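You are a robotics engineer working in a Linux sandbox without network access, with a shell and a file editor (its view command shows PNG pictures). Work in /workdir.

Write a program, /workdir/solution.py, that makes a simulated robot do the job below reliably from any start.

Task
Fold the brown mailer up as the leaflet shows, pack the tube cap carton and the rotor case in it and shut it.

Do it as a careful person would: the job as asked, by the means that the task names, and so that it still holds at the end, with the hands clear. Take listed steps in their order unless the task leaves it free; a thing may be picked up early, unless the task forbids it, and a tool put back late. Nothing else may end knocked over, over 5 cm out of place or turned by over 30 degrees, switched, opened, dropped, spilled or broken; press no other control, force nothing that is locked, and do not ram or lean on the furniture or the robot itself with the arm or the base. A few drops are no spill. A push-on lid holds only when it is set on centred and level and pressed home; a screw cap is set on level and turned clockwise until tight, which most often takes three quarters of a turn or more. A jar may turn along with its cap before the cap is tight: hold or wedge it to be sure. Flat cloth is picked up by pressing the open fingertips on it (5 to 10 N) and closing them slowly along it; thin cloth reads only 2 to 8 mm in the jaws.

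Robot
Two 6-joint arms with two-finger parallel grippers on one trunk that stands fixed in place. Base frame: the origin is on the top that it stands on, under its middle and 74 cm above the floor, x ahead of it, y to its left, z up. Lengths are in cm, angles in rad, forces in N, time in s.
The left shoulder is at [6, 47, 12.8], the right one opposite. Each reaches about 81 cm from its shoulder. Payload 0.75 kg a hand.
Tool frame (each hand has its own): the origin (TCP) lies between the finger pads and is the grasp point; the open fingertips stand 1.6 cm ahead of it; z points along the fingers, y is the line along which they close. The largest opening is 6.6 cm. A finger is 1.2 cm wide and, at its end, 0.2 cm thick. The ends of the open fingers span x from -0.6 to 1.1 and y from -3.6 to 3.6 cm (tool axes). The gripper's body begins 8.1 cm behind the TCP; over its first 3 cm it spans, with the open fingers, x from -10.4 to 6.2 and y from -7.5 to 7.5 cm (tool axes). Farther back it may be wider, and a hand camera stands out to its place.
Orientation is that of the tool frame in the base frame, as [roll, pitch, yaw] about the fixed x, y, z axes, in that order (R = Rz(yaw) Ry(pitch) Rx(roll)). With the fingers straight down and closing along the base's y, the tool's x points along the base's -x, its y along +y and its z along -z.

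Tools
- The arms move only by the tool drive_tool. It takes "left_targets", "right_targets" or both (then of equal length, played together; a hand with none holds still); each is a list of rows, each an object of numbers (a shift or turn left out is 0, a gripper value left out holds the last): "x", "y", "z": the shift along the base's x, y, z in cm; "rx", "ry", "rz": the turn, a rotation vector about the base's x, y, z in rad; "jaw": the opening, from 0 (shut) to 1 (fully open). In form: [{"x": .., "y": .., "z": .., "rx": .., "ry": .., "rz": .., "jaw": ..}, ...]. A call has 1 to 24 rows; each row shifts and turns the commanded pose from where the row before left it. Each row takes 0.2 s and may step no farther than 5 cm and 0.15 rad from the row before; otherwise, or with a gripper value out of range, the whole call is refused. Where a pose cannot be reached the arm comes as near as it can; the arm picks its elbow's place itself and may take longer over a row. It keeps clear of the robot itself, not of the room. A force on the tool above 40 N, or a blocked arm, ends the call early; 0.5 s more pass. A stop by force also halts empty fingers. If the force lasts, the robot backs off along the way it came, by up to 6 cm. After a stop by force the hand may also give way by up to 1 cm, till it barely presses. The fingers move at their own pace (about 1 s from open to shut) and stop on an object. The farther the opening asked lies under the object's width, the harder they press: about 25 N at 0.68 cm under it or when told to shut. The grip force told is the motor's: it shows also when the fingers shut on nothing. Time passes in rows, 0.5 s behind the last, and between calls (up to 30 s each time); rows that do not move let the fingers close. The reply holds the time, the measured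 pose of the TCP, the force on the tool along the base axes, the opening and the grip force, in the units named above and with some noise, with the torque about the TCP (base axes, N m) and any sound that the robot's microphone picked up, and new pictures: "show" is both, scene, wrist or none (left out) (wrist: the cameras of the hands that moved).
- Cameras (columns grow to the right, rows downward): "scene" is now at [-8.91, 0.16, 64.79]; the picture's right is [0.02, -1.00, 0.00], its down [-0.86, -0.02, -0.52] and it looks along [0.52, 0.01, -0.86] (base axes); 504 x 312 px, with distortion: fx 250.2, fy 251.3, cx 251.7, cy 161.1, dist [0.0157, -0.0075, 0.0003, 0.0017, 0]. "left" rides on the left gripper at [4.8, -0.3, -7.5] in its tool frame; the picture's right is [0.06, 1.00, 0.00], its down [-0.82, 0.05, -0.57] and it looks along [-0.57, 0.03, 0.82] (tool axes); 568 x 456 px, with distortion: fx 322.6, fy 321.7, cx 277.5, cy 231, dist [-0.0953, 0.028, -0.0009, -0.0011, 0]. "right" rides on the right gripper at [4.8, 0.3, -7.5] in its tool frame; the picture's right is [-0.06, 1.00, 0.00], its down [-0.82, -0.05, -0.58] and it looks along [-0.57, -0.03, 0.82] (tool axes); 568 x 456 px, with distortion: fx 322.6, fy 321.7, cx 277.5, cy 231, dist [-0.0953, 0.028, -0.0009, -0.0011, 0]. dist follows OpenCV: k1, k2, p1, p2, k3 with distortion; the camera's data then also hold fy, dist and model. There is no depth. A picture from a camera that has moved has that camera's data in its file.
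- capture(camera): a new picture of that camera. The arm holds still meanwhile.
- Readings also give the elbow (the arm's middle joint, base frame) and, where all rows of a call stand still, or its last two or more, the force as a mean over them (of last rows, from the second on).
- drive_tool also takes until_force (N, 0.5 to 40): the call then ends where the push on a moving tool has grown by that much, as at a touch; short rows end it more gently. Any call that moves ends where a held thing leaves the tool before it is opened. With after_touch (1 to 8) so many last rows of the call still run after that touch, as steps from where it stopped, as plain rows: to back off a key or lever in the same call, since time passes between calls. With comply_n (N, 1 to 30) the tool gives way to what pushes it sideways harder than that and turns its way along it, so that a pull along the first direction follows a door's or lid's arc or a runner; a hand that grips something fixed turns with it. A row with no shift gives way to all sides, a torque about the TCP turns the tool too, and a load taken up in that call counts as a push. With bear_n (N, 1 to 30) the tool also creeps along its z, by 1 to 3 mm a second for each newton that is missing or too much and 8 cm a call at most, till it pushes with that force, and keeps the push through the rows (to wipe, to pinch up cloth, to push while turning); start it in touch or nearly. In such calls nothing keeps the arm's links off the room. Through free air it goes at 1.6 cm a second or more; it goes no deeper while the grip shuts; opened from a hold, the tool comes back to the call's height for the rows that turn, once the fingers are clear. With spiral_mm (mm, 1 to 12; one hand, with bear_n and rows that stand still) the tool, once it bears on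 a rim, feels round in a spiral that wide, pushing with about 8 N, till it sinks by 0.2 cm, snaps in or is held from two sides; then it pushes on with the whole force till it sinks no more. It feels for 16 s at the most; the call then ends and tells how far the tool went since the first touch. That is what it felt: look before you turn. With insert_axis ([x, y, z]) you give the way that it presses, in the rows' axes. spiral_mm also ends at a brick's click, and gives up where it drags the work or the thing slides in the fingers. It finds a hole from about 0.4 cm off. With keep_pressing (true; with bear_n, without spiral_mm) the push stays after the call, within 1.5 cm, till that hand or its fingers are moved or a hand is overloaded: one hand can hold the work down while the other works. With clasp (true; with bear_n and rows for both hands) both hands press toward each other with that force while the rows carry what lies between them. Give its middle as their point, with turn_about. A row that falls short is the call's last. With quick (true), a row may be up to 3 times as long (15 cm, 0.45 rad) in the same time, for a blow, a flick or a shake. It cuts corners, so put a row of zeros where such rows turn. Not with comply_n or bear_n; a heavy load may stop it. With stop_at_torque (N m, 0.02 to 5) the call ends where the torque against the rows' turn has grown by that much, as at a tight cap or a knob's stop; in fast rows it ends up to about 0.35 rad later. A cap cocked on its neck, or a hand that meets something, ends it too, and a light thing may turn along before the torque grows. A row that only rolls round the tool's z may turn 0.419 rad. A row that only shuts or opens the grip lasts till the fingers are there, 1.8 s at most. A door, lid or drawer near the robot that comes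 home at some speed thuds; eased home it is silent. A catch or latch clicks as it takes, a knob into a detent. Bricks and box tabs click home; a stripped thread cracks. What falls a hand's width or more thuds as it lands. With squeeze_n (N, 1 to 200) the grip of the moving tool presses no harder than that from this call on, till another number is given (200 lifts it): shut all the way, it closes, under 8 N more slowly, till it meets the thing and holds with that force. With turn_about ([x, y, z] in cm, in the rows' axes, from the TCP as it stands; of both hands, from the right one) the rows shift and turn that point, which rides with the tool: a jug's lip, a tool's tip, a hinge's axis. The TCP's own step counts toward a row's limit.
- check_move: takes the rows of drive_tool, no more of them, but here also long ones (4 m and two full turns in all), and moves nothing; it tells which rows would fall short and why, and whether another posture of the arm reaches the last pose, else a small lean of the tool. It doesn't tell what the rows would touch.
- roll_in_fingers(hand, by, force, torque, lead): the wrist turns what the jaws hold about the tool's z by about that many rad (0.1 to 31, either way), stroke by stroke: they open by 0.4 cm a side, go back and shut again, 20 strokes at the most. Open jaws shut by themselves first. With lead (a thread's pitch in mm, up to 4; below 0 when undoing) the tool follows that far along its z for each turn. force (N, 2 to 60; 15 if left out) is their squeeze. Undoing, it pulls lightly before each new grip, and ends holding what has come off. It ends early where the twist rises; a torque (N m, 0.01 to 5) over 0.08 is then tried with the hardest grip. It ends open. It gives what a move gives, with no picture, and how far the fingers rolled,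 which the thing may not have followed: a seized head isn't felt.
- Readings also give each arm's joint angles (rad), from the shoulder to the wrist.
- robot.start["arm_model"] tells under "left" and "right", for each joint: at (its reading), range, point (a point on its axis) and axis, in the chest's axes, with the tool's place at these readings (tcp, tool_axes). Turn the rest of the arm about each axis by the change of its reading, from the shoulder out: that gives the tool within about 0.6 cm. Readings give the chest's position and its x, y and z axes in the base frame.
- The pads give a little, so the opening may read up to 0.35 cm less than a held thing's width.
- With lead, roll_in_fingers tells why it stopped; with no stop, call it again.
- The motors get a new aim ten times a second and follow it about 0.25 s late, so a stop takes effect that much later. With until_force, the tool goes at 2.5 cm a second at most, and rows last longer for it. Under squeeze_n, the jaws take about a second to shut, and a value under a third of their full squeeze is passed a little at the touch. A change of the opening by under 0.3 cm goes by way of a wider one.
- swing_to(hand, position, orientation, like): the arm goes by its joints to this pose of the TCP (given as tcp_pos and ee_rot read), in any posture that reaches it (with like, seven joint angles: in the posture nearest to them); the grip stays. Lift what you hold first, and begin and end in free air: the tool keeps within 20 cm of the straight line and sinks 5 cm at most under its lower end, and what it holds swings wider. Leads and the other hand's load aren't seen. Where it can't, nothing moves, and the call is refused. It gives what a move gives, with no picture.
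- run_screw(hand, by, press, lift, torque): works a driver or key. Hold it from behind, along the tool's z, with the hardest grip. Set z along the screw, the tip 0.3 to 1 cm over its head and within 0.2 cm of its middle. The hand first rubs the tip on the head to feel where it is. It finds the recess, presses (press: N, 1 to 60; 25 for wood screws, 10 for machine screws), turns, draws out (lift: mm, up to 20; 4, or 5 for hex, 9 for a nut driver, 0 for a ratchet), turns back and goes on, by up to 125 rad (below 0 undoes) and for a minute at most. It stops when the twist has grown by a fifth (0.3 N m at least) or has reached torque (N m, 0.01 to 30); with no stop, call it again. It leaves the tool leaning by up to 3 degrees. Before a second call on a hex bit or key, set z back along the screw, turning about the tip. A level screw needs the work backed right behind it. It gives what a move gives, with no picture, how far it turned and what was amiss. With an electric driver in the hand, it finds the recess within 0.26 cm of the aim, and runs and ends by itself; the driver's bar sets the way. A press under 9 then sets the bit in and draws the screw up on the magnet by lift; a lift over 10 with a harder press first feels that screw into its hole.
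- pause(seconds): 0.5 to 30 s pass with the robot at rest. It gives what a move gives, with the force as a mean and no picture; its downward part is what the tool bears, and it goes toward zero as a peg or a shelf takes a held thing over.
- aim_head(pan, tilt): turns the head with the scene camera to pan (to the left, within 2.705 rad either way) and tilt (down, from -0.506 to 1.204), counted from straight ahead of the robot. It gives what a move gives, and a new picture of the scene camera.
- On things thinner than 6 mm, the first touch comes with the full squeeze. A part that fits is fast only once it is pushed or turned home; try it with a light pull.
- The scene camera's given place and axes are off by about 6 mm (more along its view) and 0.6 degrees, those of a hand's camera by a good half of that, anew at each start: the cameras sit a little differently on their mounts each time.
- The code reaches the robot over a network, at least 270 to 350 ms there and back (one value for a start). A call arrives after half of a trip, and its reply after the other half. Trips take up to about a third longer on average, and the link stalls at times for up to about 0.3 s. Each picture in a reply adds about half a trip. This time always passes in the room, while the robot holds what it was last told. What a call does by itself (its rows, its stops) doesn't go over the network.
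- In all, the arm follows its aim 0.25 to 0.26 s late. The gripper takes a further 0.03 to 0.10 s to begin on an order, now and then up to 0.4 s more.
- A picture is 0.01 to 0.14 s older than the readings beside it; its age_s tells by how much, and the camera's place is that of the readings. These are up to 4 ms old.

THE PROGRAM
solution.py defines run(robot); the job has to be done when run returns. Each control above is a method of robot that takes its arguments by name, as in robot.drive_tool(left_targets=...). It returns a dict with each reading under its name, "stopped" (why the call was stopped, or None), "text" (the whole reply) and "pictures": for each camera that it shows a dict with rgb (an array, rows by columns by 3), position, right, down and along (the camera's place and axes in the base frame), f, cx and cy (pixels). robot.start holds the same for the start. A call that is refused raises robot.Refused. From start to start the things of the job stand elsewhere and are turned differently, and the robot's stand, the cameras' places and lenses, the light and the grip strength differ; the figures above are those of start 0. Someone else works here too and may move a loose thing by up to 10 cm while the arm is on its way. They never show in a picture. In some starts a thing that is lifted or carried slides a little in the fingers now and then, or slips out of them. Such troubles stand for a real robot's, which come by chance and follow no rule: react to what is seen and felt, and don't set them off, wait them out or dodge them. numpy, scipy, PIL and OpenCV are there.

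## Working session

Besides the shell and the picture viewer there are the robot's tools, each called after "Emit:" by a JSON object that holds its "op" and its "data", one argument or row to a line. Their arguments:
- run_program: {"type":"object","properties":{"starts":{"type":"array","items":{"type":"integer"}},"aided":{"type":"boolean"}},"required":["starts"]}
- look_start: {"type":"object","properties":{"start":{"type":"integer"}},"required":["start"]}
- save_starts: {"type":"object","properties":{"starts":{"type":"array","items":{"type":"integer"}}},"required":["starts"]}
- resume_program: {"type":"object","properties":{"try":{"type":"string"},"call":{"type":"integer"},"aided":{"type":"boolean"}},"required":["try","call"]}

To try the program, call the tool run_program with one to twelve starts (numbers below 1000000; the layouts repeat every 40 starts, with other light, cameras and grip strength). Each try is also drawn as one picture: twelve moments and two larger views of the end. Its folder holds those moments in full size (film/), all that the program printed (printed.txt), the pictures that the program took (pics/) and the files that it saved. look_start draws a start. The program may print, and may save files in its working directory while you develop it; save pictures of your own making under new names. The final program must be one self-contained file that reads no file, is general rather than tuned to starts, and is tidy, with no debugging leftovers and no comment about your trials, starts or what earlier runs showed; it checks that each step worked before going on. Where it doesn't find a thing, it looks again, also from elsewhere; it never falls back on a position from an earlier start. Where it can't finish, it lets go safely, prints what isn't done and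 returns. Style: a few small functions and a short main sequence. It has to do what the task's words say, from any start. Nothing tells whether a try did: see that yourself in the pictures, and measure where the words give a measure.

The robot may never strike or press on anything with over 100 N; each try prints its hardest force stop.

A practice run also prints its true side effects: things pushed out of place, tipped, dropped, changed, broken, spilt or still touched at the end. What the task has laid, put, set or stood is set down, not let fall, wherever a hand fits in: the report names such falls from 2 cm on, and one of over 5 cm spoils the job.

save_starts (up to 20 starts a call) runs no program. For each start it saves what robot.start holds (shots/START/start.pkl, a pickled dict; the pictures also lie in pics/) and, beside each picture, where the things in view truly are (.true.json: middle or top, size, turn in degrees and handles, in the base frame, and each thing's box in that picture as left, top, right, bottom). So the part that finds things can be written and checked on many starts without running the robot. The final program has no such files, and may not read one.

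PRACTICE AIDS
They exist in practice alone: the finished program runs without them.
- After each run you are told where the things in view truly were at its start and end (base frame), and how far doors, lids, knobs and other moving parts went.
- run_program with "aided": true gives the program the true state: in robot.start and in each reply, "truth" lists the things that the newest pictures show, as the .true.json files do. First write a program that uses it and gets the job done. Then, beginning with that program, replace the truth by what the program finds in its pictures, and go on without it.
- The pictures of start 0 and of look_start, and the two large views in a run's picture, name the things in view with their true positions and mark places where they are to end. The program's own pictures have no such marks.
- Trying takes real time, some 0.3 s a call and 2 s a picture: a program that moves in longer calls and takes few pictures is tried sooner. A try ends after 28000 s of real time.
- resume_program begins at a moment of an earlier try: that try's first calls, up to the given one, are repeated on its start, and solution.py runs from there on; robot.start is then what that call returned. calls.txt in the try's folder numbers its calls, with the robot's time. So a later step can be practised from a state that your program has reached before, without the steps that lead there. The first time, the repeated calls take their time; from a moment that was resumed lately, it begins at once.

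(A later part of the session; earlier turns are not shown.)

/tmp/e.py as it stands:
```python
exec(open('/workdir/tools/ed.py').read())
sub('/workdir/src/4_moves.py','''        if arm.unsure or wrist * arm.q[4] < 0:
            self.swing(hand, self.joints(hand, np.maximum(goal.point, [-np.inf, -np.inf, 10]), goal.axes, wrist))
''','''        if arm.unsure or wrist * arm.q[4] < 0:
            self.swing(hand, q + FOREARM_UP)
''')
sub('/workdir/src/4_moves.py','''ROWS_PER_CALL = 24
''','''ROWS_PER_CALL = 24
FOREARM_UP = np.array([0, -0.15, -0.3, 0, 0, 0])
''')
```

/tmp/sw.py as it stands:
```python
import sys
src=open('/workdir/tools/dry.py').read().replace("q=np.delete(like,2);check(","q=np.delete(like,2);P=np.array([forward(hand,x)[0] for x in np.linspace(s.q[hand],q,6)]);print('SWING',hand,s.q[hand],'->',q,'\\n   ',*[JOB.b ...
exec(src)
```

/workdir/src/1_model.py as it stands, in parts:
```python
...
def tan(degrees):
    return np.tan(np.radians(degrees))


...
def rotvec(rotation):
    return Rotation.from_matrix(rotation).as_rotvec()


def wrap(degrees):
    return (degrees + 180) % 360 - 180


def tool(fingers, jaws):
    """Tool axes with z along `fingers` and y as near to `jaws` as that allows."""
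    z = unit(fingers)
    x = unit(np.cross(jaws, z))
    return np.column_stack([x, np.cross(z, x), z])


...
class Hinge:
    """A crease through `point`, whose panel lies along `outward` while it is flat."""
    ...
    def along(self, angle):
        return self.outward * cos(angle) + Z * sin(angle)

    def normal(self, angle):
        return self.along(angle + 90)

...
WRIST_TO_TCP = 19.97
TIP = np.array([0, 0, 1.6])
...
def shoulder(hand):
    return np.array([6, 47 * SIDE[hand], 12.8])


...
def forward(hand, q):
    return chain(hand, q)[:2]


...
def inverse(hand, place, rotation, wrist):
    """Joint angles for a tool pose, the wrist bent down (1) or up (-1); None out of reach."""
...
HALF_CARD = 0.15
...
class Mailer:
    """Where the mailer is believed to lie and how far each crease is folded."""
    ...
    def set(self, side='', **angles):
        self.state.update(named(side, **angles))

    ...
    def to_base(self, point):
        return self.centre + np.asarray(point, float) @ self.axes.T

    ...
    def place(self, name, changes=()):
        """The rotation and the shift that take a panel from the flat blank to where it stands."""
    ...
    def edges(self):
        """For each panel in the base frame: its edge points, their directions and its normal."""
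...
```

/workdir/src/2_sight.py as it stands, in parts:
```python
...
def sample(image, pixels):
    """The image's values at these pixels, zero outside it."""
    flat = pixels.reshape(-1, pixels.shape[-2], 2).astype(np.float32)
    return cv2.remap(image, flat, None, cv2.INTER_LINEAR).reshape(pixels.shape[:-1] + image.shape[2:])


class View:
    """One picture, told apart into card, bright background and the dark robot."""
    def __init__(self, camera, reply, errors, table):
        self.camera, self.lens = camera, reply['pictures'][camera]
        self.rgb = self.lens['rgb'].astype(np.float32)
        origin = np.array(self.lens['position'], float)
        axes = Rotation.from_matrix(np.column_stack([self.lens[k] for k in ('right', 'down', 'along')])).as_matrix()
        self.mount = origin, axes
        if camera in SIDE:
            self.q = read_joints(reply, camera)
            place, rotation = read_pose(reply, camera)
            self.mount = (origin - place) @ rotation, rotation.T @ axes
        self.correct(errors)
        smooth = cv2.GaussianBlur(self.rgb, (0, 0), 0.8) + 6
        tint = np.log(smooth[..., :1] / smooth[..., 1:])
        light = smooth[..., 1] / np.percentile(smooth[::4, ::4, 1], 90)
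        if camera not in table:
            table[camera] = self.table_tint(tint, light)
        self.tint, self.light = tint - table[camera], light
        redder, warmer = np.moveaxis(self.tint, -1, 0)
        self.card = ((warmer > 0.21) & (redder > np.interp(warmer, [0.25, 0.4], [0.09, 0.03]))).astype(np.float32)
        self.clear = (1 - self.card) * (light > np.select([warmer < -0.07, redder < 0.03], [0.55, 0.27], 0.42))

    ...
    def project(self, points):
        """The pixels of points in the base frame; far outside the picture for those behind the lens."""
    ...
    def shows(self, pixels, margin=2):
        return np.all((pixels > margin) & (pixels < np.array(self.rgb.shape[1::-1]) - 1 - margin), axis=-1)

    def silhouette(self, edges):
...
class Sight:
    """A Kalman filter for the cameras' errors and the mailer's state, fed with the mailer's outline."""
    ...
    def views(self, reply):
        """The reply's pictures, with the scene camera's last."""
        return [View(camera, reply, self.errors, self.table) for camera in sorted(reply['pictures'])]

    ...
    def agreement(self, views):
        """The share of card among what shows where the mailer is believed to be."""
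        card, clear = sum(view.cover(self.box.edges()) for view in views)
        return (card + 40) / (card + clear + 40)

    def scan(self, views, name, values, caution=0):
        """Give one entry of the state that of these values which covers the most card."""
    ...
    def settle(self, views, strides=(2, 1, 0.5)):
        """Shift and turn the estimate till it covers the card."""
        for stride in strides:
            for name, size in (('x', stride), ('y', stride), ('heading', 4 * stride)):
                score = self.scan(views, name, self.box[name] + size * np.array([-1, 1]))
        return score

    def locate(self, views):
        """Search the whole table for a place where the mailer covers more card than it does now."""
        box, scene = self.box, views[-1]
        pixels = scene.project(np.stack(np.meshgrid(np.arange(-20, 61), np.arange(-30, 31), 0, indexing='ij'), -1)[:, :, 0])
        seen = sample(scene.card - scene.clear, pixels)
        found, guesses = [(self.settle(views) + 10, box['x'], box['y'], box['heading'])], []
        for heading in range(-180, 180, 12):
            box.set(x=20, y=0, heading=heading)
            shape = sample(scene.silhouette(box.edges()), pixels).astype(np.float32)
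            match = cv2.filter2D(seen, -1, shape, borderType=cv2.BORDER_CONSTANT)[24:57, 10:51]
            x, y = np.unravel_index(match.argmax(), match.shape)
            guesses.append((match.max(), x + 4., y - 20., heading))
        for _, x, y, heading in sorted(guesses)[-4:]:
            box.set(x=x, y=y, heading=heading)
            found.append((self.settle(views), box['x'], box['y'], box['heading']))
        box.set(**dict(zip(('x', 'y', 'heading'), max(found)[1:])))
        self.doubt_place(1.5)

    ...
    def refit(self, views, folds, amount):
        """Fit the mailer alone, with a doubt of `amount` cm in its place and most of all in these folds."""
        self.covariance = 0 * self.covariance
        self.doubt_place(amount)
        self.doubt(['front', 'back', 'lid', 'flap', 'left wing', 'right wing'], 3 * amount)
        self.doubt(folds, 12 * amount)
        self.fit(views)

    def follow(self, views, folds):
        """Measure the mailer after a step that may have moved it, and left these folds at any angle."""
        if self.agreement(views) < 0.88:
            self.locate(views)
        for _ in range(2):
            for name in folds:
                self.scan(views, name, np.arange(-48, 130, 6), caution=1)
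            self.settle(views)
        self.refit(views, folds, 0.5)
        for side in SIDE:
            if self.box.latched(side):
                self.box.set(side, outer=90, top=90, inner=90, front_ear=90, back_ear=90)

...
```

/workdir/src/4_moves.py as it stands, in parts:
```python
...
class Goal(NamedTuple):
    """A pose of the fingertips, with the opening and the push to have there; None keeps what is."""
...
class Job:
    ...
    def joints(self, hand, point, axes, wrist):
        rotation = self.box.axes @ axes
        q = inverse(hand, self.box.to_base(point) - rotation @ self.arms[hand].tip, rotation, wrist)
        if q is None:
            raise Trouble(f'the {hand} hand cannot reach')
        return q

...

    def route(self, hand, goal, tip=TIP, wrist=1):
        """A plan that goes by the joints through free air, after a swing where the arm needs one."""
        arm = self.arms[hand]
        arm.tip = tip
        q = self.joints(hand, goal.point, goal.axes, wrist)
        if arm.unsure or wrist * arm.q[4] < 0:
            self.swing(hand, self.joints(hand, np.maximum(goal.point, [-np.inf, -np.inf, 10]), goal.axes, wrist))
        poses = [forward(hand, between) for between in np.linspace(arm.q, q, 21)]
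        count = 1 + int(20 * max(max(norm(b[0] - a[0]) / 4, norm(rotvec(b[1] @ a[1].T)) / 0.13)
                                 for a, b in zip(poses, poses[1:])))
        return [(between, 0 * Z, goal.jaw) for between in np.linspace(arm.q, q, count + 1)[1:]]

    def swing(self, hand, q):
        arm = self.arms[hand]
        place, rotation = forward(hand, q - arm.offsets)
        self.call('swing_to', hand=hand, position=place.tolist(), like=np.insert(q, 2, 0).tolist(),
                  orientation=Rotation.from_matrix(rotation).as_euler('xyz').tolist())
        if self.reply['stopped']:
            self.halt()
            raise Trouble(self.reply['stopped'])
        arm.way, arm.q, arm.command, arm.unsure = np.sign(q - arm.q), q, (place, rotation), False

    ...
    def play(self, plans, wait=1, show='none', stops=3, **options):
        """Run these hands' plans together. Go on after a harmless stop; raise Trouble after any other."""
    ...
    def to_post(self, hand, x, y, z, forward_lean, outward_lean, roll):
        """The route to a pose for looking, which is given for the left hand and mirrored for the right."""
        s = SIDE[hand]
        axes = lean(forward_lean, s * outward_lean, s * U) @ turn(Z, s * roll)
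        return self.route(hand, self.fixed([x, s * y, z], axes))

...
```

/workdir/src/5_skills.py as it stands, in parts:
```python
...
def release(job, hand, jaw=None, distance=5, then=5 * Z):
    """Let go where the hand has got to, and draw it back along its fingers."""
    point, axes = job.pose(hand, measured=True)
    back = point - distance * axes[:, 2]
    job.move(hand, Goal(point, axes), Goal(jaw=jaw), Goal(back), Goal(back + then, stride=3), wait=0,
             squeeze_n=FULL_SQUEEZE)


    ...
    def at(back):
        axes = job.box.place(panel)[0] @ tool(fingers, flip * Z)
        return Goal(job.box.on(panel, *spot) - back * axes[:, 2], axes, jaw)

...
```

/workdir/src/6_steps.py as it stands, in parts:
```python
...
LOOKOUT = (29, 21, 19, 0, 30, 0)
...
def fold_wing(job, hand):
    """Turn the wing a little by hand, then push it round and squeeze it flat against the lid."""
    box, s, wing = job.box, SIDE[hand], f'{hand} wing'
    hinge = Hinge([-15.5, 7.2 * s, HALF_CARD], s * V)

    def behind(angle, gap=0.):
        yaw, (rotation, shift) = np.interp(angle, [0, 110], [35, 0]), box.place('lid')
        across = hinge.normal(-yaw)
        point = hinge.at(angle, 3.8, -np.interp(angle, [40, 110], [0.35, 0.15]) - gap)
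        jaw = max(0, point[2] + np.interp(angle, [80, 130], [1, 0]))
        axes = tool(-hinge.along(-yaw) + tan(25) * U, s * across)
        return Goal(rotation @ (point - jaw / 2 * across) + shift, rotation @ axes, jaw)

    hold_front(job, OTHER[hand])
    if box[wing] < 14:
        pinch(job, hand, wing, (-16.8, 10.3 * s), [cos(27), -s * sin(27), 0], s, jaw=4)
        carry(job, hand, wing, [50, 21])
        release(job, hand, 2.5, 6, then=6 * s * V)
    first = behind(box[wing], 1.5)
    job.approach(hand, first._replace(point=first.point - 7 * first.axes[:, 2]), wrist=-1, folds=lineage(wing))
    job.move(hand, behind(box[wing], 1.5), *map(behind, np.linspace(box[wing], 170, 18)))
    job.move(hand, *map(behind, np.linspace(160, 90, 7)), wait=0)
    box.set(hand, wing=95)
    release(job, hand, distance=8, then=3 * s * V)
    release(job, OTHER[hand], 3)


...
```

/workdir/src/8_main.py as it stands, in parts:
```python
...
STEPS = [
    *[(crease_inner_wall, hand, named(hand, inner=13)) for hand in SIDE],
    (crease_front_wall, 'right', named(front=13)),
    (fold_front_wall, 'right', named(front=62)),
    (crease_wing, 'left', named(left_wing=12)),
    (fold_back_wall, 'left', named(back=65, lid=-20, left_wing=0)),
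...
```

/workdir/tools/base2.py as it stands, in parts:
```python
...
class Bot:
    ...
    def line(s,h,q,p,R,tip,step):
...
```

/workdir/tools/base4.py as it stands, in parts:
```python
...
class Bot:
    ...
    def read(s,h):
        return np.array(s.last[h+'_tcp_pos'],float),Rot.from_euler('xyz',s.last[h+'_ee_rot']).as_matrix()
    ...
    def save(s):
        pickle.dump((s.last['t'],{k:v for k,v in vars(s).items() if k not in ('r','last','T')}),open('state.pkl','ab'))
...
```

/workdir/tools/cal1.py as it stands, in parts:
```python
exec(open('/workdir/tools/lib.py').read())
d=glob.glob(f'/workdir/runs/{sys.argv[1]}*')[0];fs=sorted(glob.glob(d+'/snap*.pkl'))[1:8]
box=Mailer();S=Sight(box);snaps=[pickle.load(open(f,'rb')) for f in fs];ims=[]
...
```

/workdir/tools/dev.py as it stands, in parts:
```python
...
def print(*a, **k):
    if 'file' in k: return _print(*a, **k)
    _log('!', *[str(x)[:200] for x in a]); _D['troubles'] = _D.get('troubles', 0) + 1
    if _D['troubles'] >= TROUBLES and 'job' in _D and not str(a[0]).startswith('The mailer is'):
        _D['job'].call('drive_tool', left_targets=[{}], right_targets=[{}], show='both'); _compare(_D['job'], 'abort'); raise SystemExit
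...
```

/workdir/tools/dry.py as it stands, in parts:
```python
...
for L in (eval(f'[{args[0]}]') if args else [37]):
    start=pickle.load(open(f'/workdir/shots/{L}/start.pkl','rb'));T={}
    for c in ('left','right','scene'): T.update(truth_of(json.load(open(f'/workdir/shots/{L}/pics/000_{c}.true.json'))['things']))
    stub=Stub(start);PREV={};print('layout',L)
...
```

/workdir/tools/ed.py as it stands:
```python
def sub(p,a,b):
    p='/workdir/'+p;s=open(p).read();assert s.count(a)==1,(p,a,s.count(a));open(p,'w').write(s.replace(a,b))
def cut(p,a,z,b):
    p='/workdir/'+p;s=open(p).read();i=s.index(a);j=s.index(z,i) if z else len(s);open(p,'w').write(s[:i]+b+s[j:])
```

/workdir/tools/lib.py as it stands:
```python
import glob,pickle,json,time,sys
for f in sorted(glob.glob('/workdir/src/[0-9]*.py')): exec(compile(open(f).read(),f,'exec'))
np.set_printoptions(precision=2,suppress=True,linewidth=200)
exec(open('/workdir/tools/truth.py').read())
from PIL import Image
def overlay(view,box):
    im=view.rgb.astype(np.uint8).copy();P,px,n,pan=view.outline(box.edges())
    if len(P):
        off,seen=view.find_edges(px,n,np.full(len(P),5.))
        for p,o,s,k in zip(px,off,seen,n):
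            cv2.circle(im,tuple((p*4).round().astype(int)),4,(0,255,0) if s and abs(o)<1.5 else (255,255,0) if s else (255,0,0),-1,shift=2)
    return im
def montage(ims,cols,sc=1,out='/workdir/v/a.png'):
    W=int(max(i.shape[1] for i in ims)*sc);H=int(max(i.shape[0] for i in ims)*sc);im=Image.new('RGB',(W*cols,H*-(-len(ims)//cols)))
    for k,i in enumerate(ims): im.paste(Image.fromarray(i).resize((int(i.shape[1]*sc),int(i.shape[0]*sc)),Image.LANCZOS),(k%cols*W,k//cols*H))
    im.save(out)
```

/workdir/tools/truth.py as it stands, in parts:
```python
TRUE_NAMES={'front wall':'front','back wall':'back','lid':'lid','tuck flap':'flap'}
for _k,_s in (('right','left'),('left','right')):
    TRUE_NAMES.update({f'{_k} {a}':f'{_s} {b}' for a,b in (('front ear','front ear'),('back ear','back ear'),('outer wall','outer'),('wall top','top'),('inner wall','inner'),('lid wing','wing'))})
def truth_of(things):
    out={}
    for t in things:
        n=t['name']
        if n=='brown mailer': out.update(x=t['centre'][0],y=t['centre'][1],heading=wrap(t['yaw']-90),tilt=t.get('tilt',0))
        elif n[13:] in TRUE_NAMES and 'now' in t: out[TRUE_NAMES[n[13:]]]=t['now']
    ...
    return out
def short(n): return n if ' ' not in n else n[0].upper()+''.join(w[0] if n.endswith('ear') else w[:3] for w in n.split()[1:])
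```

```bash
cd /workdir; cat tools/ed.py; sed -i "s#/workdir/src/#src/#g" /tmp/e.py; python3 /tmp/e.py; python3 /tmp/sw.py 2 0,0,0 -q 2>&1 | cut -c1-200 | grep -v "^--" | grep -i -A1 "swing\|approach" | grep -v "^--"
```

```text
def sub(p,a,b):
    p='/workdir/'+p;s=open(p).read();assert s.count(a)==1,(p,a,s.count(a));open(p,'w').write(s.replace(a,b))
def cut(p,a,z,b):
    p='/workdir/'+p;s=open(p).read();i=s.index(a);j=s.index(z,i) if z else len(s);open(p,'w').write(s[:i]+b+s[j:])
SWING left [0.75 0.26 1.31 0.   1.59 0.74] -> [ 0.58 -0.41  1.72  0.48  1.12 -1.14] 
    [38. 18. 20.] [37. 18. 24.] [35. 18. 27.] [34. 19. 31.] [32. 20. 34.] [31. 21. 37.]
SWING right [0.91 0.27 1.28 0.   1.6  0.9 ] -> [ 0.58 -0.41  1.72  0.48  1.12 -1.14] 
    [ 33. -13.  21.] [ 33. -14.  24.] [ 33. -15.  27.] [ 32. -17.  31.] [ 32. -19.  34.] [ 31. -21.  37.]
SWING left [ 0.58 -0.26  2.02  0.48  1.12 -1.14] -> [ 1.19 -0.27  2.37 -0.74 -0.28 -1.11] 
    [-3. 22. 20.] [-0. 21. 18.] [ 1. 18. 18.] [-1. 14. 20.] [-5. 10. 21.] [-14.   6.  22.]
SWING left [ 0.65 -0.03  2.76 -0.92 -1.25 -0.45] -> [ 0.58 -0.41  1.72  0.48  1.12 -1.14] 
    [-6. 17. 14.] [ 6. 17. 16.] [14. 19. 21.] [16. 22. 25.] [12. 22. 30.] [ 4. 21. 37.]
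SWING left [ 0.58 -0.26  2.02  0.48  1.12 -1.14] -> [ 1.25 -0.79  2.48 -0.5  -0.38 -0.11] 
    [ 3. 22. 20.] [ 4. 21. 22.] [ 4. 19. 25.] [ 1. 16. 30.] [-5. 15. 35.] [-13.  16.  39.]
SWING left [ 0.54 -0.34  2.62 -1.48 -1.14  1.53] -> [ 0.58 -0.41  1.72  0.48  1.12 -1.14] 
    [-7. 18. 19.] [ 7. 18. 26.] [15. 22. 31.] [17. 25. 32.] [14. 24. 33.] [ 5. 21. 37.]
SWING left [ 1.36 -0.52  2.31 -0.28  0.85 -0.56] -> [ 1.95 -0.15  2.57  1.06 -1.28 -0.7 ] 
    [-9. 19. 18.] [-16.  12.  18.] [-21.   8.  20.] [-21.   6.  22.] [-19.   7.  23.] [-16.  11.  23.]
582 swing swing:118<approach:167<fold_wing:230 l {post: 0.7}
587  fold_wing:231 l {B:Lwin: 1.0}
SWING left [ 1.15 -0.5   2.9  -0.19 -0.51 -0.42] -> [ 0.58 -0.41  1.72  0.48  1.12 -1.14] 
    [-9. 19. 14.] [-2. 17. 17.] [ 2. 17. 21.] [ 5. 18. 25.] [ 6. 19. 31.] [ 5. 21. 37.]
SWING right [ 1.36 -0.52  2.31 -0.28  0.85 -0.56] -> [ 1.95 -0.15  2.57  1.06 -1.28 -0.7 ] 
    [ -9. -19.  18.] [-16. -12.  18.] [-21.  -8.  20.] [-21.  -6.  22.] [-19.  -7.  23.] [-16. -11.  23.]
625 swing swing:118<approach:167<fold_wing:230 r {post: 0.7}
631  fold_wing:231 r {B:Rwin: 1.0}
SWING right [ 1.15 -0.5   2.9  -0.19 -0.51 -0.42] -> [ 0.58 -0.41  1.72  0.48  1.12 -1.14] 
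    [ -9. -19.  14.] [ -2. -17.  17.] [  2. -17.  21.] [  5. -18.  25.] [  6. -19.  31.] [  5. -21.  37.]
```

```bash
cd /workdir; cat > /tmp/e.py <<'E'
exec(open('/workdir/tools/ed.py').read())
cut('src/4_moves.py','    def route(self','    def swing(self','''    def route(self, hand, goal, tip=TIP, wrist=1):
        """A plan that goes by the joints through free air. Where the arm needs a swing, it comes from above."""
        arm, plan = self.arms[hand], []
        arm.tip = tip
        stations = [self.joints(hand, goal.point, goal.axes, wrist)]
        if arm.unsure or wrist * arm.q[4] < 0:
            stations.insert(0, stations[0] + FOREARM_UP)
            self.swing(hand, np.r_[min(stations[0][0], 0.9), stations[0][1:]])
        for start, end in zip([arm.q] + stations, stations):
            poses = [forward(hand, q) for q in np.linspace(start, end, 21)]
            count = 1 + int(20 * max(max(norm(b[0] - a[0]) / 4, norm(rotvec(b[1] @ a[1].T)) / 0.13)
                                     for a, b in zip(poses, poses[1:])))
            plan += [(q, 0 * Z, goal.jaw) for q in np.linspace(start, end, count + 1)[1:]]
        return plan

''')
E
python3 /tmp/e.py; python3 /tmp/sw.py 2 0,0,0 -q 2>&1 | cut -c1-200 | grep -v "^--" | grep -i -A1 "swing\|approach" | grep -v "^--" | tail -n +5; for o in 1.4,1.4,5 -1.4,-1.4,-5 -1.4,1.4,5 -1.4,-1.4,5 1.4,-1.4,-5; do echo $o; python3 tools/dry.py 2 $o -q | grep -i "swing\|approach\|reach\|follow\|Stopped"; done
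```

```text
SWING left [ 0.58 -0.26  2.02  0.48  1.12 -1.14] -> [ 0.9  -0.27  2.37 -0.74 -0.28 -1.11] 
    [-3. 22. 20.] [ 1. 22. 18.] [ 4. 22. 18.] [ 5. 19. 20.] [ 3. 15. 21.] [-2. 11. 22.]
SWING left [ 0.65 -0.03  2.76 -0.92 -1.25 -0.45] -> [ 0.58 -0.41  1.72  0.48  1.12 -1.14] 
    [-6. 17. 14.] [ 6. 17. 16.] [14. 19. 21.] [16. 22. 25.] [12. 22. 30.] [ 4. 21. 37.]
SWING left [ 0.58 -0.26  2.02  0.48  1.12 -1.14] -> [ 0.9  -0.79  2.48 -0.5  -0.38 -0.11] 
    [ 3. 22. 20.] [ 6. 22. 22.] [ 8. 22. 25.] [ 7. 22. 30.] [ 4. 20. 35.] [-3. 20. 39.]
SWING left [ 0.54 -0.34  2.62 -1.48 -1.14  1.53] -> [ 0.58 -0.41  1.72  0.48  1.12 -1.14] 
    [-7. 18. 19.] [ 7. 18. 26.] [15. 22. 31.] [17. 25. 32.] [14. 24. 33.] [ 5. 21. 37.]
SWING left [ 1.36 -0.52  2.31 -0.28  0.85 -0.56] -> [ 0.9  -0.15  2.57  1.06 -1.28 -0.7 ] 
    [-9. 19. 18.] [-9. 14. 18.] [-5. 11. 20.] [ 3. 13. 22.] [11. 21. 23.] [13. 32. 23.]
SWING left [ 1.15 -0.5   2.9  -0.19 -0.51 -0.42] -> [ 0.58 -0.41  1.72  0.48  1.12 -1.14] 
    [-9. 19. 14.] [-2. 17. 17.] [ 2. 17. 21.] [ 5. 18. 25.] [ 6. 19. 31.] [ 5. 21. 37.]
SWING right [ 1.36 -0.52  2.31 -0.28  0.85 -0.56] -> [ 0.9  -0.15  2.57  1.06 -1.28 -0.7 ] 
    [ -9. -19.  18.] [ -9. -14.  18.] [ -5. -11.  20.] [  3. -13.  22.] [ 11. -21.  23.] [ 13. -32.  23.]
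SWING right [ 1.15 -0.5   2.9  -0.19 -0.51 -0.42] -> [ 0.58 -0.41  1.72  0.48  1.12 -1.14] 
    [ -9. -19.  14.] [ -2. -17.  17.] [  2. -17.  21.] [  5. -18.  25.] [  6. -19.  31.] [  5. -21.  37.]
1.4,1.4,5
fold_back_wall (left): the right hand cannot reach.
fold_back_wall (left): the right hand cannot reach.
fold_back_wall (left): the right hand cannot reach.
fold_back_wall (left): the right hand cannot reach.
Stopped: fold_back_wall (left) failed four times. Not done: fold_back_wall (left), fold_ears (left), fold_ears (right), raise_side (left), roll_side (left), raise_side (right), roll_side (right), fold_flap (left), fold_wing (left), fold_wing (right), pack (carton), pack (case), shut_lid (right)
-1.4,-1.4,-5
630 swing swing:121<approach:170<fold_wing:230 r {f:flap: 0.7}
723  approach:170<shut_lid:258 r {post: 0.4}
-1.4,1.4,5
587 swing swing:121<approach:170<fold_wing:230 l {f:flap: 0.7}
-1.4,-1.4,5
171  approach:170<scoop:99<fold_back_wall:78 l {q5: 1.0}
573  approach:170<pinch:113<fold_wing:226 l {post: 0.8}
635  approach:170<fold_wing:230 r {base: -0.3}
652 swing swing:121<to_post:158<look_from:161 r {base: 0.7}
1.4,-1.4,-5
```

```bash
cd /workdir; cat > /tmp/w.py <<'E'
exec(open('/workdir/tools/lib.py').read())
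for yaw0,dist,sl in ((35,7,25),(35,4,25),(25,4,25),(25,4,32),(20,4,25),(20,4,32)):
  out=[]
  for x,y,h in ((25.6,-1,4),(25.8,-.3,1),(26,-.8,-3),(24.1,-1.4,5.5),(27,1.4,-5.5)):
    box=Mailer();box.set(x=x,y=y,heading=h,back=83,lid=-35);s=-1
    hinge = Hinge([-15.5, 7.2 * s, HALF_CARD], s * V)
    def behind(angle, gap=0.):
        yaw, (rotation, shift) = np.interp(angle, [0, 110], [yaw0, 0]), box.place('lid')
        across = hinge.normal(-yaw)
        point = hinge.at(angle, 3.8, -np.interp(angle, [40, 110], [0.35, 0.15]) - gap)
        jaw = max(0, point[2] + np.interp(angle, [80, 130], [1, 0]))
        axes = tool(-hinge.along(-yaw) + tan(sl) * U, s * across)
        return Goal(rotation @ (point - jaw / 2 * across) + shift, rotation @ axes, jaw)
    o=[]
    for g,d in ((behind(20,1.5),dist),(behind(170),0),(behind(90),8)):
        R=box.axes@g.axes;p=box.to_base(g.point)-R[:,2]*(d+1.6);q=inverse('right',p,R,-1);w=p-WRIST_TO_TCP*R[:,2]-shoulder('right')
        o.append(f"{norm(w[:2]):.1f}/{q[4]:.2f}" if q is not None else 'X')
    out.append(' '.join(o))
  print(yaw0,dist,sl,*out,sep=' | ')
E
python3 /tmp/w.py
```

```text
35 | 7 | 25 | 11.3/-1.62 22.9/-0.73 11.6/-0.77 | 13.8/-1.57 24.0/-0.72 12.8/-0.79 | 16.1/-1.54 24.3/-0.73 13.4/-0.85 | 10.6/-1.63 22.0/-0.74 10.7/-0.76 | 19.3/-1.50 27.2/-0.70 16.5/-0.87
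35 | 4 | 25 | 13.1/-1.60 22.9/-0.73 11.6/-0.77 | 15.4/-1.54 24.0/-0.72 12.8/-0.79 | 17.3/-1.52 24.3/-0.73 13.4/-0.85 | 12.3/-1.61 22.0/-0.74 10.7/-0.76 | 20.5/-1.47 27.2/-0.70 16.5/-0.87
25 | 4 | 25 | 11.5/-1.45 22.9/-0.73 11.7/-0.71 | 13.5/-1.41 24.0/-0.72 12.7/-0.72 | 15.1/-1.39 24.3/-0.73 13.3/-0.78 | 10.7/-1.47 22.0/-0.74 10.8/-0.70 | 18.4/-1.35 27.2/-0.70 16.3/-0.81
25 | 4 | 32 | 13.0/-1.19 23.7/-0.57 12.7/-0.49 | 15.2/-1.20 25.0/-0.57 14.2/-0.57 | 16.9/-1.22 25.4/-0.60 15.1/-0.68 | 12.2/-1.21 22.7/-0.58 11.7/-0.47 | 20.2/-1.20 28.4/-0.59 18.3/-0.72
20 | 4 | 25 | 11.1/-1.34 22.9/-0.73 11.8/-0.68 | 12.8/-1.31 24.0/-0.72 12.7/-0.69 | 14.2/-1.31 24.3/-0.73 13.2/-0.74 | 10.2/-1.36 22.0/-0.74 10.8/-0.67 | 17.5/-1.26 27.2/-0.70 16.2/-0.77
20 | 4 | 32 | 12.4/-1.08 23.7/-0.57 12.7/-0.45 | 14.4/-1.10 25.0/-0.57 14.1/-0.54 | 16.0/-1.14 25.4/-0.60 15.0/-0.65 | 11.6/-1.09 22.7/-0.58 11.7/-0.44 | 19.3/-1.12 28.4/-0.59 18.2/-0.69
```

```bash
cd /workdir; cat > /tmp/e.py <<'E'
exec(open('/workdir/tools/ed.py').read())
sub('src/6_steps.py',"""        release(job, hand, 2.5, 6, then=6 * s * V)
""","""        release(job, hand, 2.5, 6, then=6 * s * V)
        job.play({hand: job.to_post(hand, *LOOKOUT)}, 0)
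""")
sub('src/6_steps.py',"first.point - 7 * first.axes[:, 2]), wrist=-1","first.point - 3.5 * first.axes[:, 2]), wrist=-1")
sub('src/6_steps.py',"release(job, hand, distance=8, then=3 * s * V)","release(job, hand, distance=5, then=2 * s * V + 4 * Z)")
E
python3 /tmp/e.py; for o in 0,0,0 -1.4,-1.4,-5 -1.4,1.4,5 -1.4,-1.4,5 1,1,4; do echo $o; python3 tools/dry.py 2 $o -q | grep -i "wing\|reach\|follow\|Stopped"; done
cat > /tmp/c.py <<'E'
exec(open('/workdir/tools/lib.py').read())
d=glob.glob(f'/workdir/runs/{sys.argv[1]}')[0];ims=[]
for n in sys.argv[2:]:
    s=pickle.load(open(f'{d}/snap{int(n):03d}.pkl','rb'));b=Mailer();b.state=s['box']
    vs=[View(c,s['reply'],s['errors'],s['table']) for c in sorted(s['reply']['pictures'])]
    ims+=[overlay(v,b) for v in vs]+[(np.stack([v.card,v.clear,0*v.card],-1)*255).astype(np.uint8) for v in vs]
montage(ims,3,.8)
E
cp /tmp/c.py tools/cls.py; python3 tools/cls.py 069_start36 69
```

```text
0,0,0
593  fold_wing:232 l {B:Lwin: 1.0}
617  carry:131<hold_front:152<fold_wing:224 l {B:Lwin: 0.7}
625  carry:131<fold_wing:227 l {B:Lwin: 0.7}
640  fold_wing:232 r {B:Rwin: 1.0}
647  release:22<fold_wing:235 l {B:Lwin: 0.7}
650  release:22<fold_wing:236 l {B:Lwin: 0.7}
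-1.4,-1.4,-5
593  fold_wing:232 l {B:Lwin: 1.0}
617  carry:131<hold_front:152<fold_wing:224 l {B:Lwin: 0.7}
625  carry:131<fold_wing:227 l {B:Lwin: 0.7}
641  fold_wing:232 r {B:Rwin: 1.0}
649  release:22<fold_wing:235 l {B:Lwin: 0.7}
651  release:22<fold_wing:236 l {B:Lwin: 0.7}
-1.4,1.4,5
597  fold_wing:232 l {B:Lwin: 1.0}
620  carry:131<hold_front:152<fold_wing:224 l {B:Lwin: 0.7}
628  carry:131<fold_wing:227 l {B:Lwin: 0.7}
644  fold_wing:232 r {B:Rwin: 1.0}
651  release:22<fold_wing:235 l {B:Lwin: 0.7}
653  release:22<fold_wing:236 l {B:Lwin: 0.7}
-1.4,-1.4,5
573  approach:170<pinch:113<fold_wing:226 l {post: 0.8}
576  pinch:114<fold_wing:226 l {post: 0.6}
578  pinch:115<fold_wing:226 l {post: 0.6}
580  carry:131<fold_wing:227 l {post: 0.8}
596  fold_wing:232 l {B:Lwin: 1.0}
619  carry:131<hold_front:152<fold_wing:224 l {B:Lwin: 0.7}
627  carry:131<fold_wing:227 l {B:Lwin: 0.7}
642  fold_wing:232 r {B:Rwin: 1.0}
650  release:22<fold_wing:235 l {B:Lwin: 0.7}
652  release:22<fold_wing:236 l {B:Lwin: 0.7}
1,1,4
595  fold_wing:232 l {B:Lwin: 1.0}
619  carry:131<hold_front:152<fold_wing:224 l {B:Lwin: 0.7}
627  carry:131<fold_wing:227 l {B:Lwin: 0.7}
642  fold_wing:232 r {B:Rwin: 1.0}
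649  release:22<fold_wing:235 l {B:Lwin: 0.7}
651  release:22<fold_wing:236 l {B:Lwin: 0.7}
```

View /workdir/v/a.png

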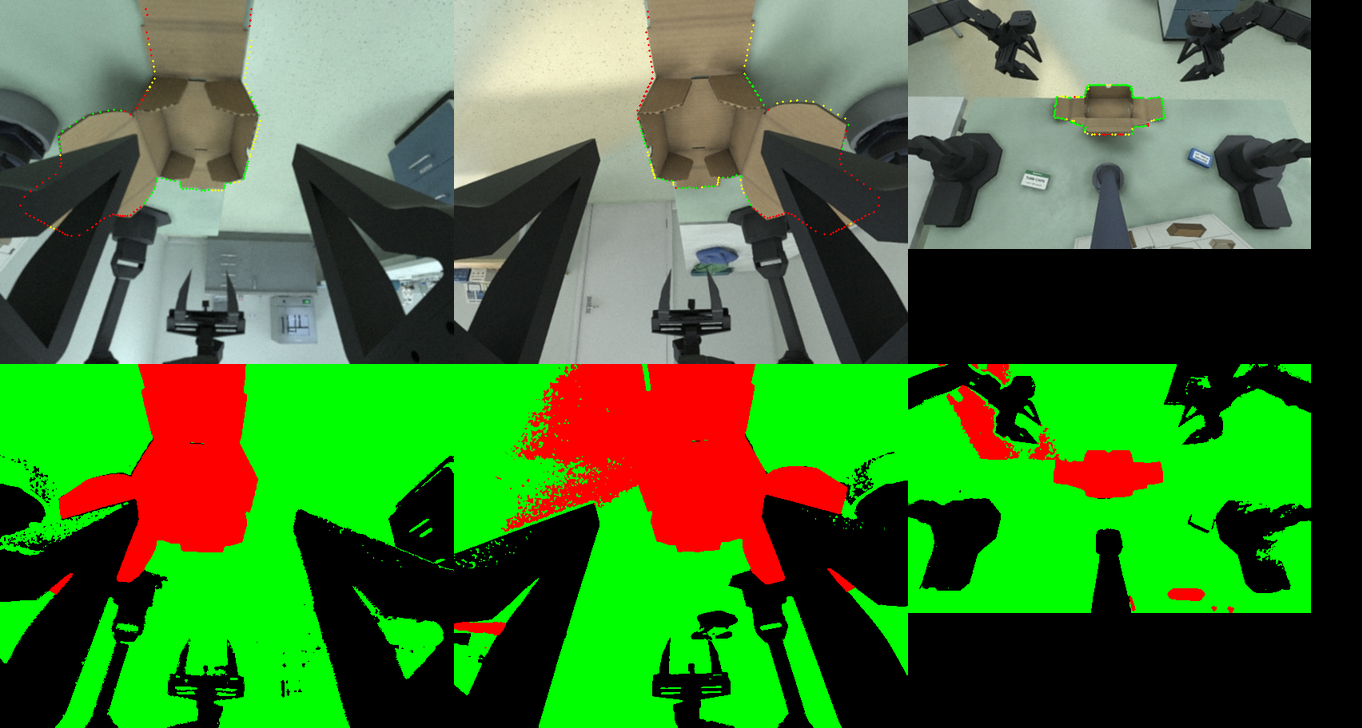

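```bash
cd /workdir; cat > tools/colour.py <<'E'
"""collect card / non-card pixel features from snapshots"""
exec(open('/workdir/tools/lib.py').read())
rng=np.random.default_rng(0);rows=[]
for d in sorted(glob.glob('/workdir/runs/06[5-9]_*')):
    st=int(d.split('start')[1]);T={};first={}
    fs=sorted(glob.glob(d+'/snap*.pkl'))
    for i,f in enumerate(fs):
        s=pickle.load(open(f,'rb'));r=s['reply'];T.update(truth_of(r.get('truth',[])))
        if s['errors'] is None or i<8 or not ('survey' in s['tag'] or 'approach' in s['tag']) or 'x' not in T: continue
        b=Mailer();b.state={**s['box'],**{k:v for k,v in T.items() if k in s['box']}}
        if T.get('tilt',0)>1: continue
        for c in r['pictures']:
            if c not in s['table']: continue
            v=View(c,r,s['errors'],s['table']);m=v.silhouette(b.edges());k=np.ones((13,13) if c=='scene' else (25,25),np.uint8)
            G=cv2.GaussianBlur(v.rgb,(0,0),.8)[...,1]+6
            g=np.stack(np.meshgrid(np.arange(-5,30),np.arange(-40,40),[0]),-1).reshape(-1,3);px=v.project(g);ok=v.shows(px)&(sample(v.clear,px)>.9)
            tb=np.median(sample(G,px)[ok]) if ok.sum()>20 else np.nan
            first.setdefault(c,tb)
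            near=cv2.dilate(m,np.ones((121,121),np.uint8))
            for lab,mask in ((1,(cv2.erode(m,k)>0)&(v.card>0)),(0,(cv2.dilate(m,k)==0)&(v.card>0)&(near>0))):
                idx=np.flatnonzero(mask)
                if len(idx)<50: continue
                idx=rng.choice(idx,max(1,len(idx)//300))
                for j in idx: rows.append((lab,st,c=='scene',*v.tint.reshape(-1,2)[j],v.light.flat[j],G.flat[j],tb,first[c]))
np.save('/tmp/col.npy',np.array(rows))
E
time python3 tools/colour.py; python3 - <<'E'
import numpy as np
A=np.load('/tmp/col.npy');np.set_printoptions(precision=2,suppress=True,linewidth=200)
print(len(A),A[:,0].mean())
for st in np.unique(A[:,1]):
    B=A[A[:,1]==st];c=B[B[:,0]==1];f=B[B[:,0]==0];w=B[B[:,2]==0]
    print(int(st),'n',len(c),len(f),'card G/first',np.nanpercentile(c[:,6]/c[:,8],[50,95,99.5]),'false',np.nanpercentile(f[:,6]/f[:,8],[10,50,90]) if len(f) else '','tb/first',np.nanpercentile(w[:,7]/w[:,8],[5,95]))
E
```

```text
294620 0.98608376892268
0 n 12669 65 card G/first [0.69 0.85 0.91] false [0.25 0.53 0.63] tb/first [0.55 1.09]
1 n 11292 429 card G/first [0.66 0.9  0.95] false [0.56 1.04 1.27] tb/first [0.63 1.13]
2 n 11639 65 card G/first [0.72 0.87 0.93] false [0.21 0.57 0.73] tb/first [0.64 1.09]
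3 n 31992 182 card G/first [0.68 0.81 0.87] false [0.25 0.56 0.69] tb/first [0.8  1.08]
4 n 10118 50 card G/first [0.63 0.83 0.89] false [0.21 0.53 0.71] tb/first [0.59 1.06]
5 n 10737 62 card G/first [0.63 0.83 0.9 ] false [0.19 0.56 0.66] tb/first [0.66 1.1 ]
6 n 4954 44 card G/first [0.68 0.82 0.86] false [0.44 0.57 0.63] tb/first [0.31 1.02]
7 n 11352 79 card G/first [0.64 0.79 0.85] false [0.19 0.54 0.76] tb/first [0.68 1.01]
8 n 36863 143 card G/first [0.65 0.84 0.89] false [0.16 0.44 0.64] tb/first [0.65 1.06]
9 n 12635 181 card G/first [0.67 0.84 0.89] false [0.23 0.65 1.17] tb/first [0.57 1.05]
14 n 12434 66 card G/first [0.74 0.89 0.95] false [0.44 0.6  0.69] tb/first [0.55 1.09]
15 n 14545 297 card G/first [0.6  0.75 0.81] false [0.37 0.51 0.62] tb/first [0.32 0.99]
19 n 23805 154 card G/first [0.67 0.83 0.87] false [0.17 0.54 0.74] tb/first [0.63 1.05]
23 n 6088 139 card G/first [0.85 1.13 1.21] false [0.38 0.57 0.71] tb/first [0.87 1.2 ]
30 n 8426 241 card G/first [0.74 0.86 0.91] false [0.42 0.57 0.65] tb/first [0.51 1.15]
33 n 12073 67 card G/first [0.67 0.82 0.88] false [0.31 0.59 0.68] tb/first [0.63 1.06]
36 n 26675 1674 card G/first [0.73 0.87 0.93] false [0.99 1.29 1.42] tb/first [0.8 1.1]
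37 n 32223 162 card G/first [0.72 0.86 0.91] false [0.43 0.64 0.79] tb/first [0.73 1.08]
real	0m42.899s
user	0m37.586s
sys	0m3.748s
```

```bash
cd /workdir; python3 - <<'E'
import numpy as np,cv2
A=np.load('/tmp/col.npy');ims=[]
for st in (1,9,36,23,30,15):
    B=A[A[:,1]==st];im=np.full((300,600,3),255,np.uint8)
    for lab,col in ((1,(0,90,200)),(0,(255,0,0))):
        for r in B[B[:,0]==lab][:6000]:
            cv2.circle(im,(int(r[4]*300),int(290-r[3]*700)),0,col,-1)
            if r[8]==r[8]: cv2.circle(im,(300+int(r[6]/r[8]*180),int(290-r[3]*700)),0,col,-1)
    cv2.line(im,(480,0),(480,300),(0,0,0));cv2.line(im,(0,220),(600,220),(200,200,200));cv2.putText(im,str(st),(5,20),0,.6,(0,0,0));ims.append(im)
cv2.imwrite('/workdir/v/a.png',np.vstack([np.hstack(ims[:3]),np.hstack(ims[3:])]))
E
```

```text
(no output)
```

View /workdir/v/a.png

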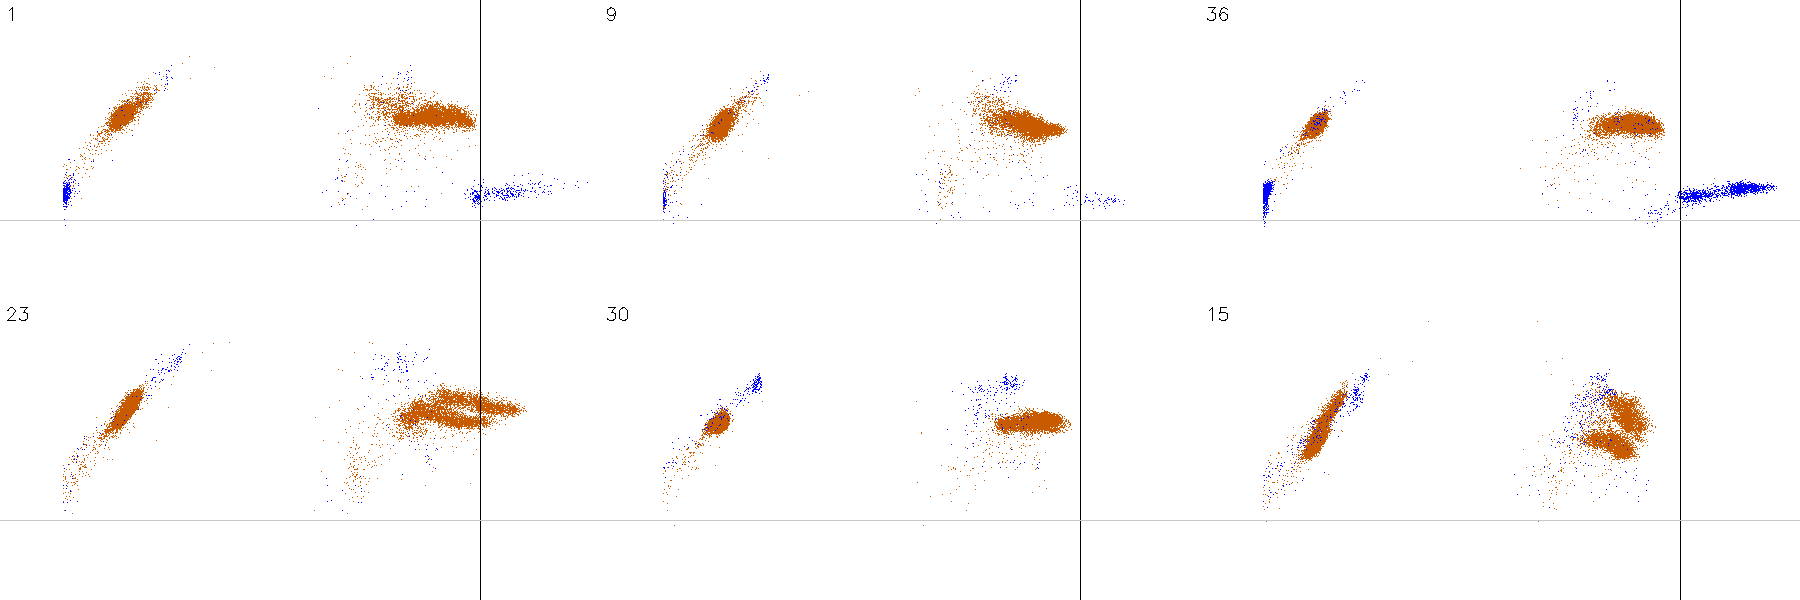

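```bash
cd /workdir; cat > /tmp/c2.py <<'E'
exec(open('/workdir/tools/lib.py').read())
A=np.load('/tmp/col.npy')
for lab in (1,0):
  B=A[A[:,0]==lab]
  if lab==0: B=B[B[:,4]<0.4]
  print(lab,'light',np.percentile(B[:,5],[1,10,50,90,99]),'warmer',np.percentile(B[:,4],[.2,1,10,50,90,99]))
B=A[(A[:,0]==0)&(A[:,4]<.4)&(A[:,6]/A[:,8]>.85)];print('sun light',np.percentile(B[:,5],[1,10,50]),'warmer',np.percentile(B[:,4],[50,90,99,99.9]))
B=A[(A[:,0]==1)&(A[:,5]>.55)];print('bright card warmer',np.percentile(B[:,4],[.01,.1,1,10]))
out=[]
for L in range(40):
    start=pickle.load(open(f'/workdir/shots/{L}/start.pkl','rb'));T={}
    for c in ('left','right','scene'): T.update(truth_of(json.load(open(f'/workdir/shots/{L}/pics/000_{c}.true.json'))['things']))
    b=Mailer();b.set(x=T['x'],y=T['y'],heading=T['heading']);o=[]
    for c in ('left','right','scene'):
        try: v=View(c,start,np.zeros(30),{})
        except Exception as e: continue
        m=(cv2.erode(v.silhouette(b.edges()),np.ones((21,21),np.uint8))>0)&(v.card>0)&(v.light>.5)
        if m.sum()>500: o.append(np.percentile(v.tint[...,1][m],5))
    out.append(round(float(min(o)),2))
print(out)
E
python3 /tmp/c2.py 2>&1 | grep -v Warn
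```

```text
1 light [0.24 0.45 0.66 0.83 0.98] warmer [0.22 0.29 0.38 0.41 0.47 0.59]
0 light [0.12 0.35 0.91 1.14 1.32] warmer [0.21 0.21 0.21 0.22 0.34 0.4 ]
sun light [0.78 0.88 1.05] warmer [0.22 0.23 0.24 0.39]
bright card warmer [0.22 0.27 0.35 0.38]
[0.37, 0.37, 0.36, 0.35, 0.37, 0.37, 0.38, 0.36, 0.38, 0.37, 0.33, 0.36, 0.27, 0.36, 0.38, 0.35, 0.37, 0.38, 0.38, 0.35, 0.36, 0.38, 0.38, 0.39, 0.31, 0.38, 0.31, 0.37, 0.37, 0.38, 0.37, 0.41, 0.37, 0.41, 0.32, 0.35, 0.37, 0.37, 0.37, 0.31]
```

```bash
cd /workdir; cat > /tmp/e.py <<'E'
exec(open('/workdir/tools/ed.py').read())
p='src/2_sight.py'
sub(p,"""        self.card = ((warmer > 0.21) & (redder > np.interp(warmer, [0.25, 0.4], [0.09, 0.03]))).astype(np.float32)
""","""        self.card = np.float32((warmer > np.interp(light, [0.6, 0.78], [0.21, 0.28]))
                               & (redder > np.interp(warmer, [0.25, 0.4], [0.09, 0.03])))
""")
sub(p,"def locate(self, views):","def locate(self, views, headings=range(-180, 180, 12)):")
sub(p,"for heading in range(-180, 180, 12):\n            box.set(x=20","for heading in headings:\n            box.set(x=20")
cut(p,"        if self.agreement(views) < 0.88:","        self.refit(views, folds, 0.5)","""        box, believed, lost, found = self.box, dict(self.box.state), self.agreement(views) < 0.88, {}
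        for share in (1, 0.5) if lost and folds else (1,):
            box.state.update(believed, **{name: share * believed[name] for name in folds})
            if lost:
                self.locate(views, believed['heading'] + np.arange(-60, 61, 12))
            for _ in range(2):
                for name in folds:
                    self.scan(views, name, np.arange(-48, 130, 6), caution=1)
                score = self.settle(views)
            found[score + 50 * share] = dict(box.state)
        box.state.update(found[max(found)])
""")
E
python3 /tmp/e.py; cat > tools/refollow.py <<'E'
"""refollow.py RUNGLOB: replay the surveys with the present code; print errors against the truth"""
exec(open('/workdir/tools/lib.py').read())
for d in sorted(glob.glob(f'/workdir/runs/{sys.argv[1]}')):
    step=None;todo=[];E=[]
    for l in open(d+'/log.txt'):
        m=re.match(r'== \d+ (\w+) (\w+)',l)
        if m: step=next((s for s in STEPS if s[0].__name__==m[1] and s[1]==m[2]),None)
        m=re.match(r' +#(\d+) follow',l)
        if m and step: todo.append((int(m[1]),step))
    for n,step in todo:
        if len(sys.argv)>2 and str(n) not in sys.argv[2:]: continue
        S=pickle.load(open(f'{d}/snap{n:03d}.pkl','rb'));T=truth_of(S['reply']['truth'])
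        b=Mailer();b.state=dict(S['box']);s=Sight(b);s.errors,s.table=S['errors'],S['table'];s.covariance=np.zeros((30+len(b.state),)*2)
        s.follow(s.views(S['reply']),list(step[2]))
        out={short(f):(round(T[f]),round(b[f]-T[f])) for f in list(step[2])+['lid','back','front'] if f in T and abs(b[f]-T[f])>7}
        e=[b['x']-T['x'],b['y']-T['y'],wrap(b['heading']-T['heading'])/4];E.append(e)
        if out or norm(e)>.7: print(d[-11:],n,step[0].__name__,np.round(e,1),out,flush=True)
    print(d[-11:],'mean',np.mean(E,0),'sd',np.std(E,0),flush=True)
E
(python3 tools/refollow.py '069_start[0-4]*' > /tmp/r1.txt &  python3 tools/refollow.py '069_start[5-9]*' > /tmp/r2.txt; wait); cat /tmp/r1.txt /tmp/r2.txt
```

```text
/069_start0 87 roll_side [-0.   0.2 -0.2] {'Ltop': (80, 10), 'Linn': (99, -9)}
/069_start0 103 roll_side [ 0.1  0.  -0.4] {'Rtop': (81, 9), 'Rinn': (99, -9)}
/069_start0 mean [ 0.03  0.08 -0.24] sd [0.04 0.08 0.07]
/069_start1 81 roll_side [-0.1  0.  -0.2] {'Ltop': (81, 9), 'Linn': (98, -8)}
/069_start1 97 roll_side [-0.1 -0.1 -0.1] {'Rtop': (80, 10), 'Rinn': (99, -9)}
/069_start5 87 roll_side [0.3 0.3 0. ] {'Ltop': (81, 9), 'Linn': (98, -8)}
/069_start5 103 roll_side [0.3 0.2 0.1] {'Rtop': (83, 7)}Traceback (most recent call last):
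  File "/workdir/tools/refollow.py", line 16, in <module>
    e=[b['x']-T['x'],b['y']-T['y'],wrap(b['heading']-T['heading'])/4];E.append(e)
              ~^^^^^
KeyError: 'x'
Traceback (most recent call last):
  File "/workdir/tools/refollow.py", line 16, in <module>
    e=[b['x']-T['x'],b['y']-T['y'],wrap(b['heading']-T['heading'])/4];E.append(e)
              ~^^^^^
KeyError: 'x'
```

```bash
cd /workdir; sed -i "s/^        e=\[b\['x'\]/        if 'x' not in T: continue\n        e=[b['x']/; s/if f in T and abs(b\[f\]-T\[f\])>7}/if f in T and abs(b[f]-T[f])>(11 if b[f]==90 else 7)}/" tools/refollow.py; (python3 tools/refollow.py '069_start[0-4]*' > /tmp/r1.txt &  python3 tools/refollow.py '069_start[5-9]*' > /tmp/r2.txt; wait); cat /tmp/r1.txt /tmp/r2.txt; python3 - <<'E'
import sys
exec(open('/workdir/tools/lib.py').read())
S=pickle.load(open('/workdir/runs/069_start9/snap133.pkl','rb'))
b=Mailer();b.state=dict(S['box']);s=Sight(b);s.errors,s.table=S['errors'],S['table'];s.covariance=np.zeros((30+len(b.state),)*2)
t=time.time();s.follow(s.views(S['reply']),['lid','flap']);print({k:round(b[k],1) for k in ('x','y','heading','lid','flap')},time.time()-t)
E
```

```text
/069_start0 mean [ 0.03  0.08 -0.24] sd [0.04 0.08 0.07]
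/069_start1 mean [-0.09 -0.05 -0.05] sd [0.05 0.05 0.08]
069_start15 78 fold_ears [ 0.2 -0.2  0. ] {'Lbe': (79, 9)}
069_start15 mean [ 0.22 -0.15  0.1 ] sd [0.05 0.07 0.07]
/069_start2 mean [-0.43 -0.16  0.04] sd [0.05 0.05 0.08]
069_start36 mean [-0.21 -0.16 -0.05] sd [0.04 0.05 0.07]
/069_start4 mean [-0.17  0.13 -0.01] sd [0.06 0.07 0.07]
/069_start5 mean [0.34 0.23 0.01] sd [0.05 0.04 0.06]
/069_start6 mean [-0.04 -0.04 -0.07] sd [0.03 0.03 0.06]
/069_start7 mean [-0.1   0.19  0.11] sd [0.04 0.06 0.07]
/069_start9 mean [-0.04  0.19  0.07] sd [0.04 0.04 0.07]
{'x': np.float64(21.5), 'y': np.float64(-0.5), 'heading': np.float64(-11.1), 'lid': np.float64(47.5), 'flap': np.float64(61.8)} 2.070560932159424
```

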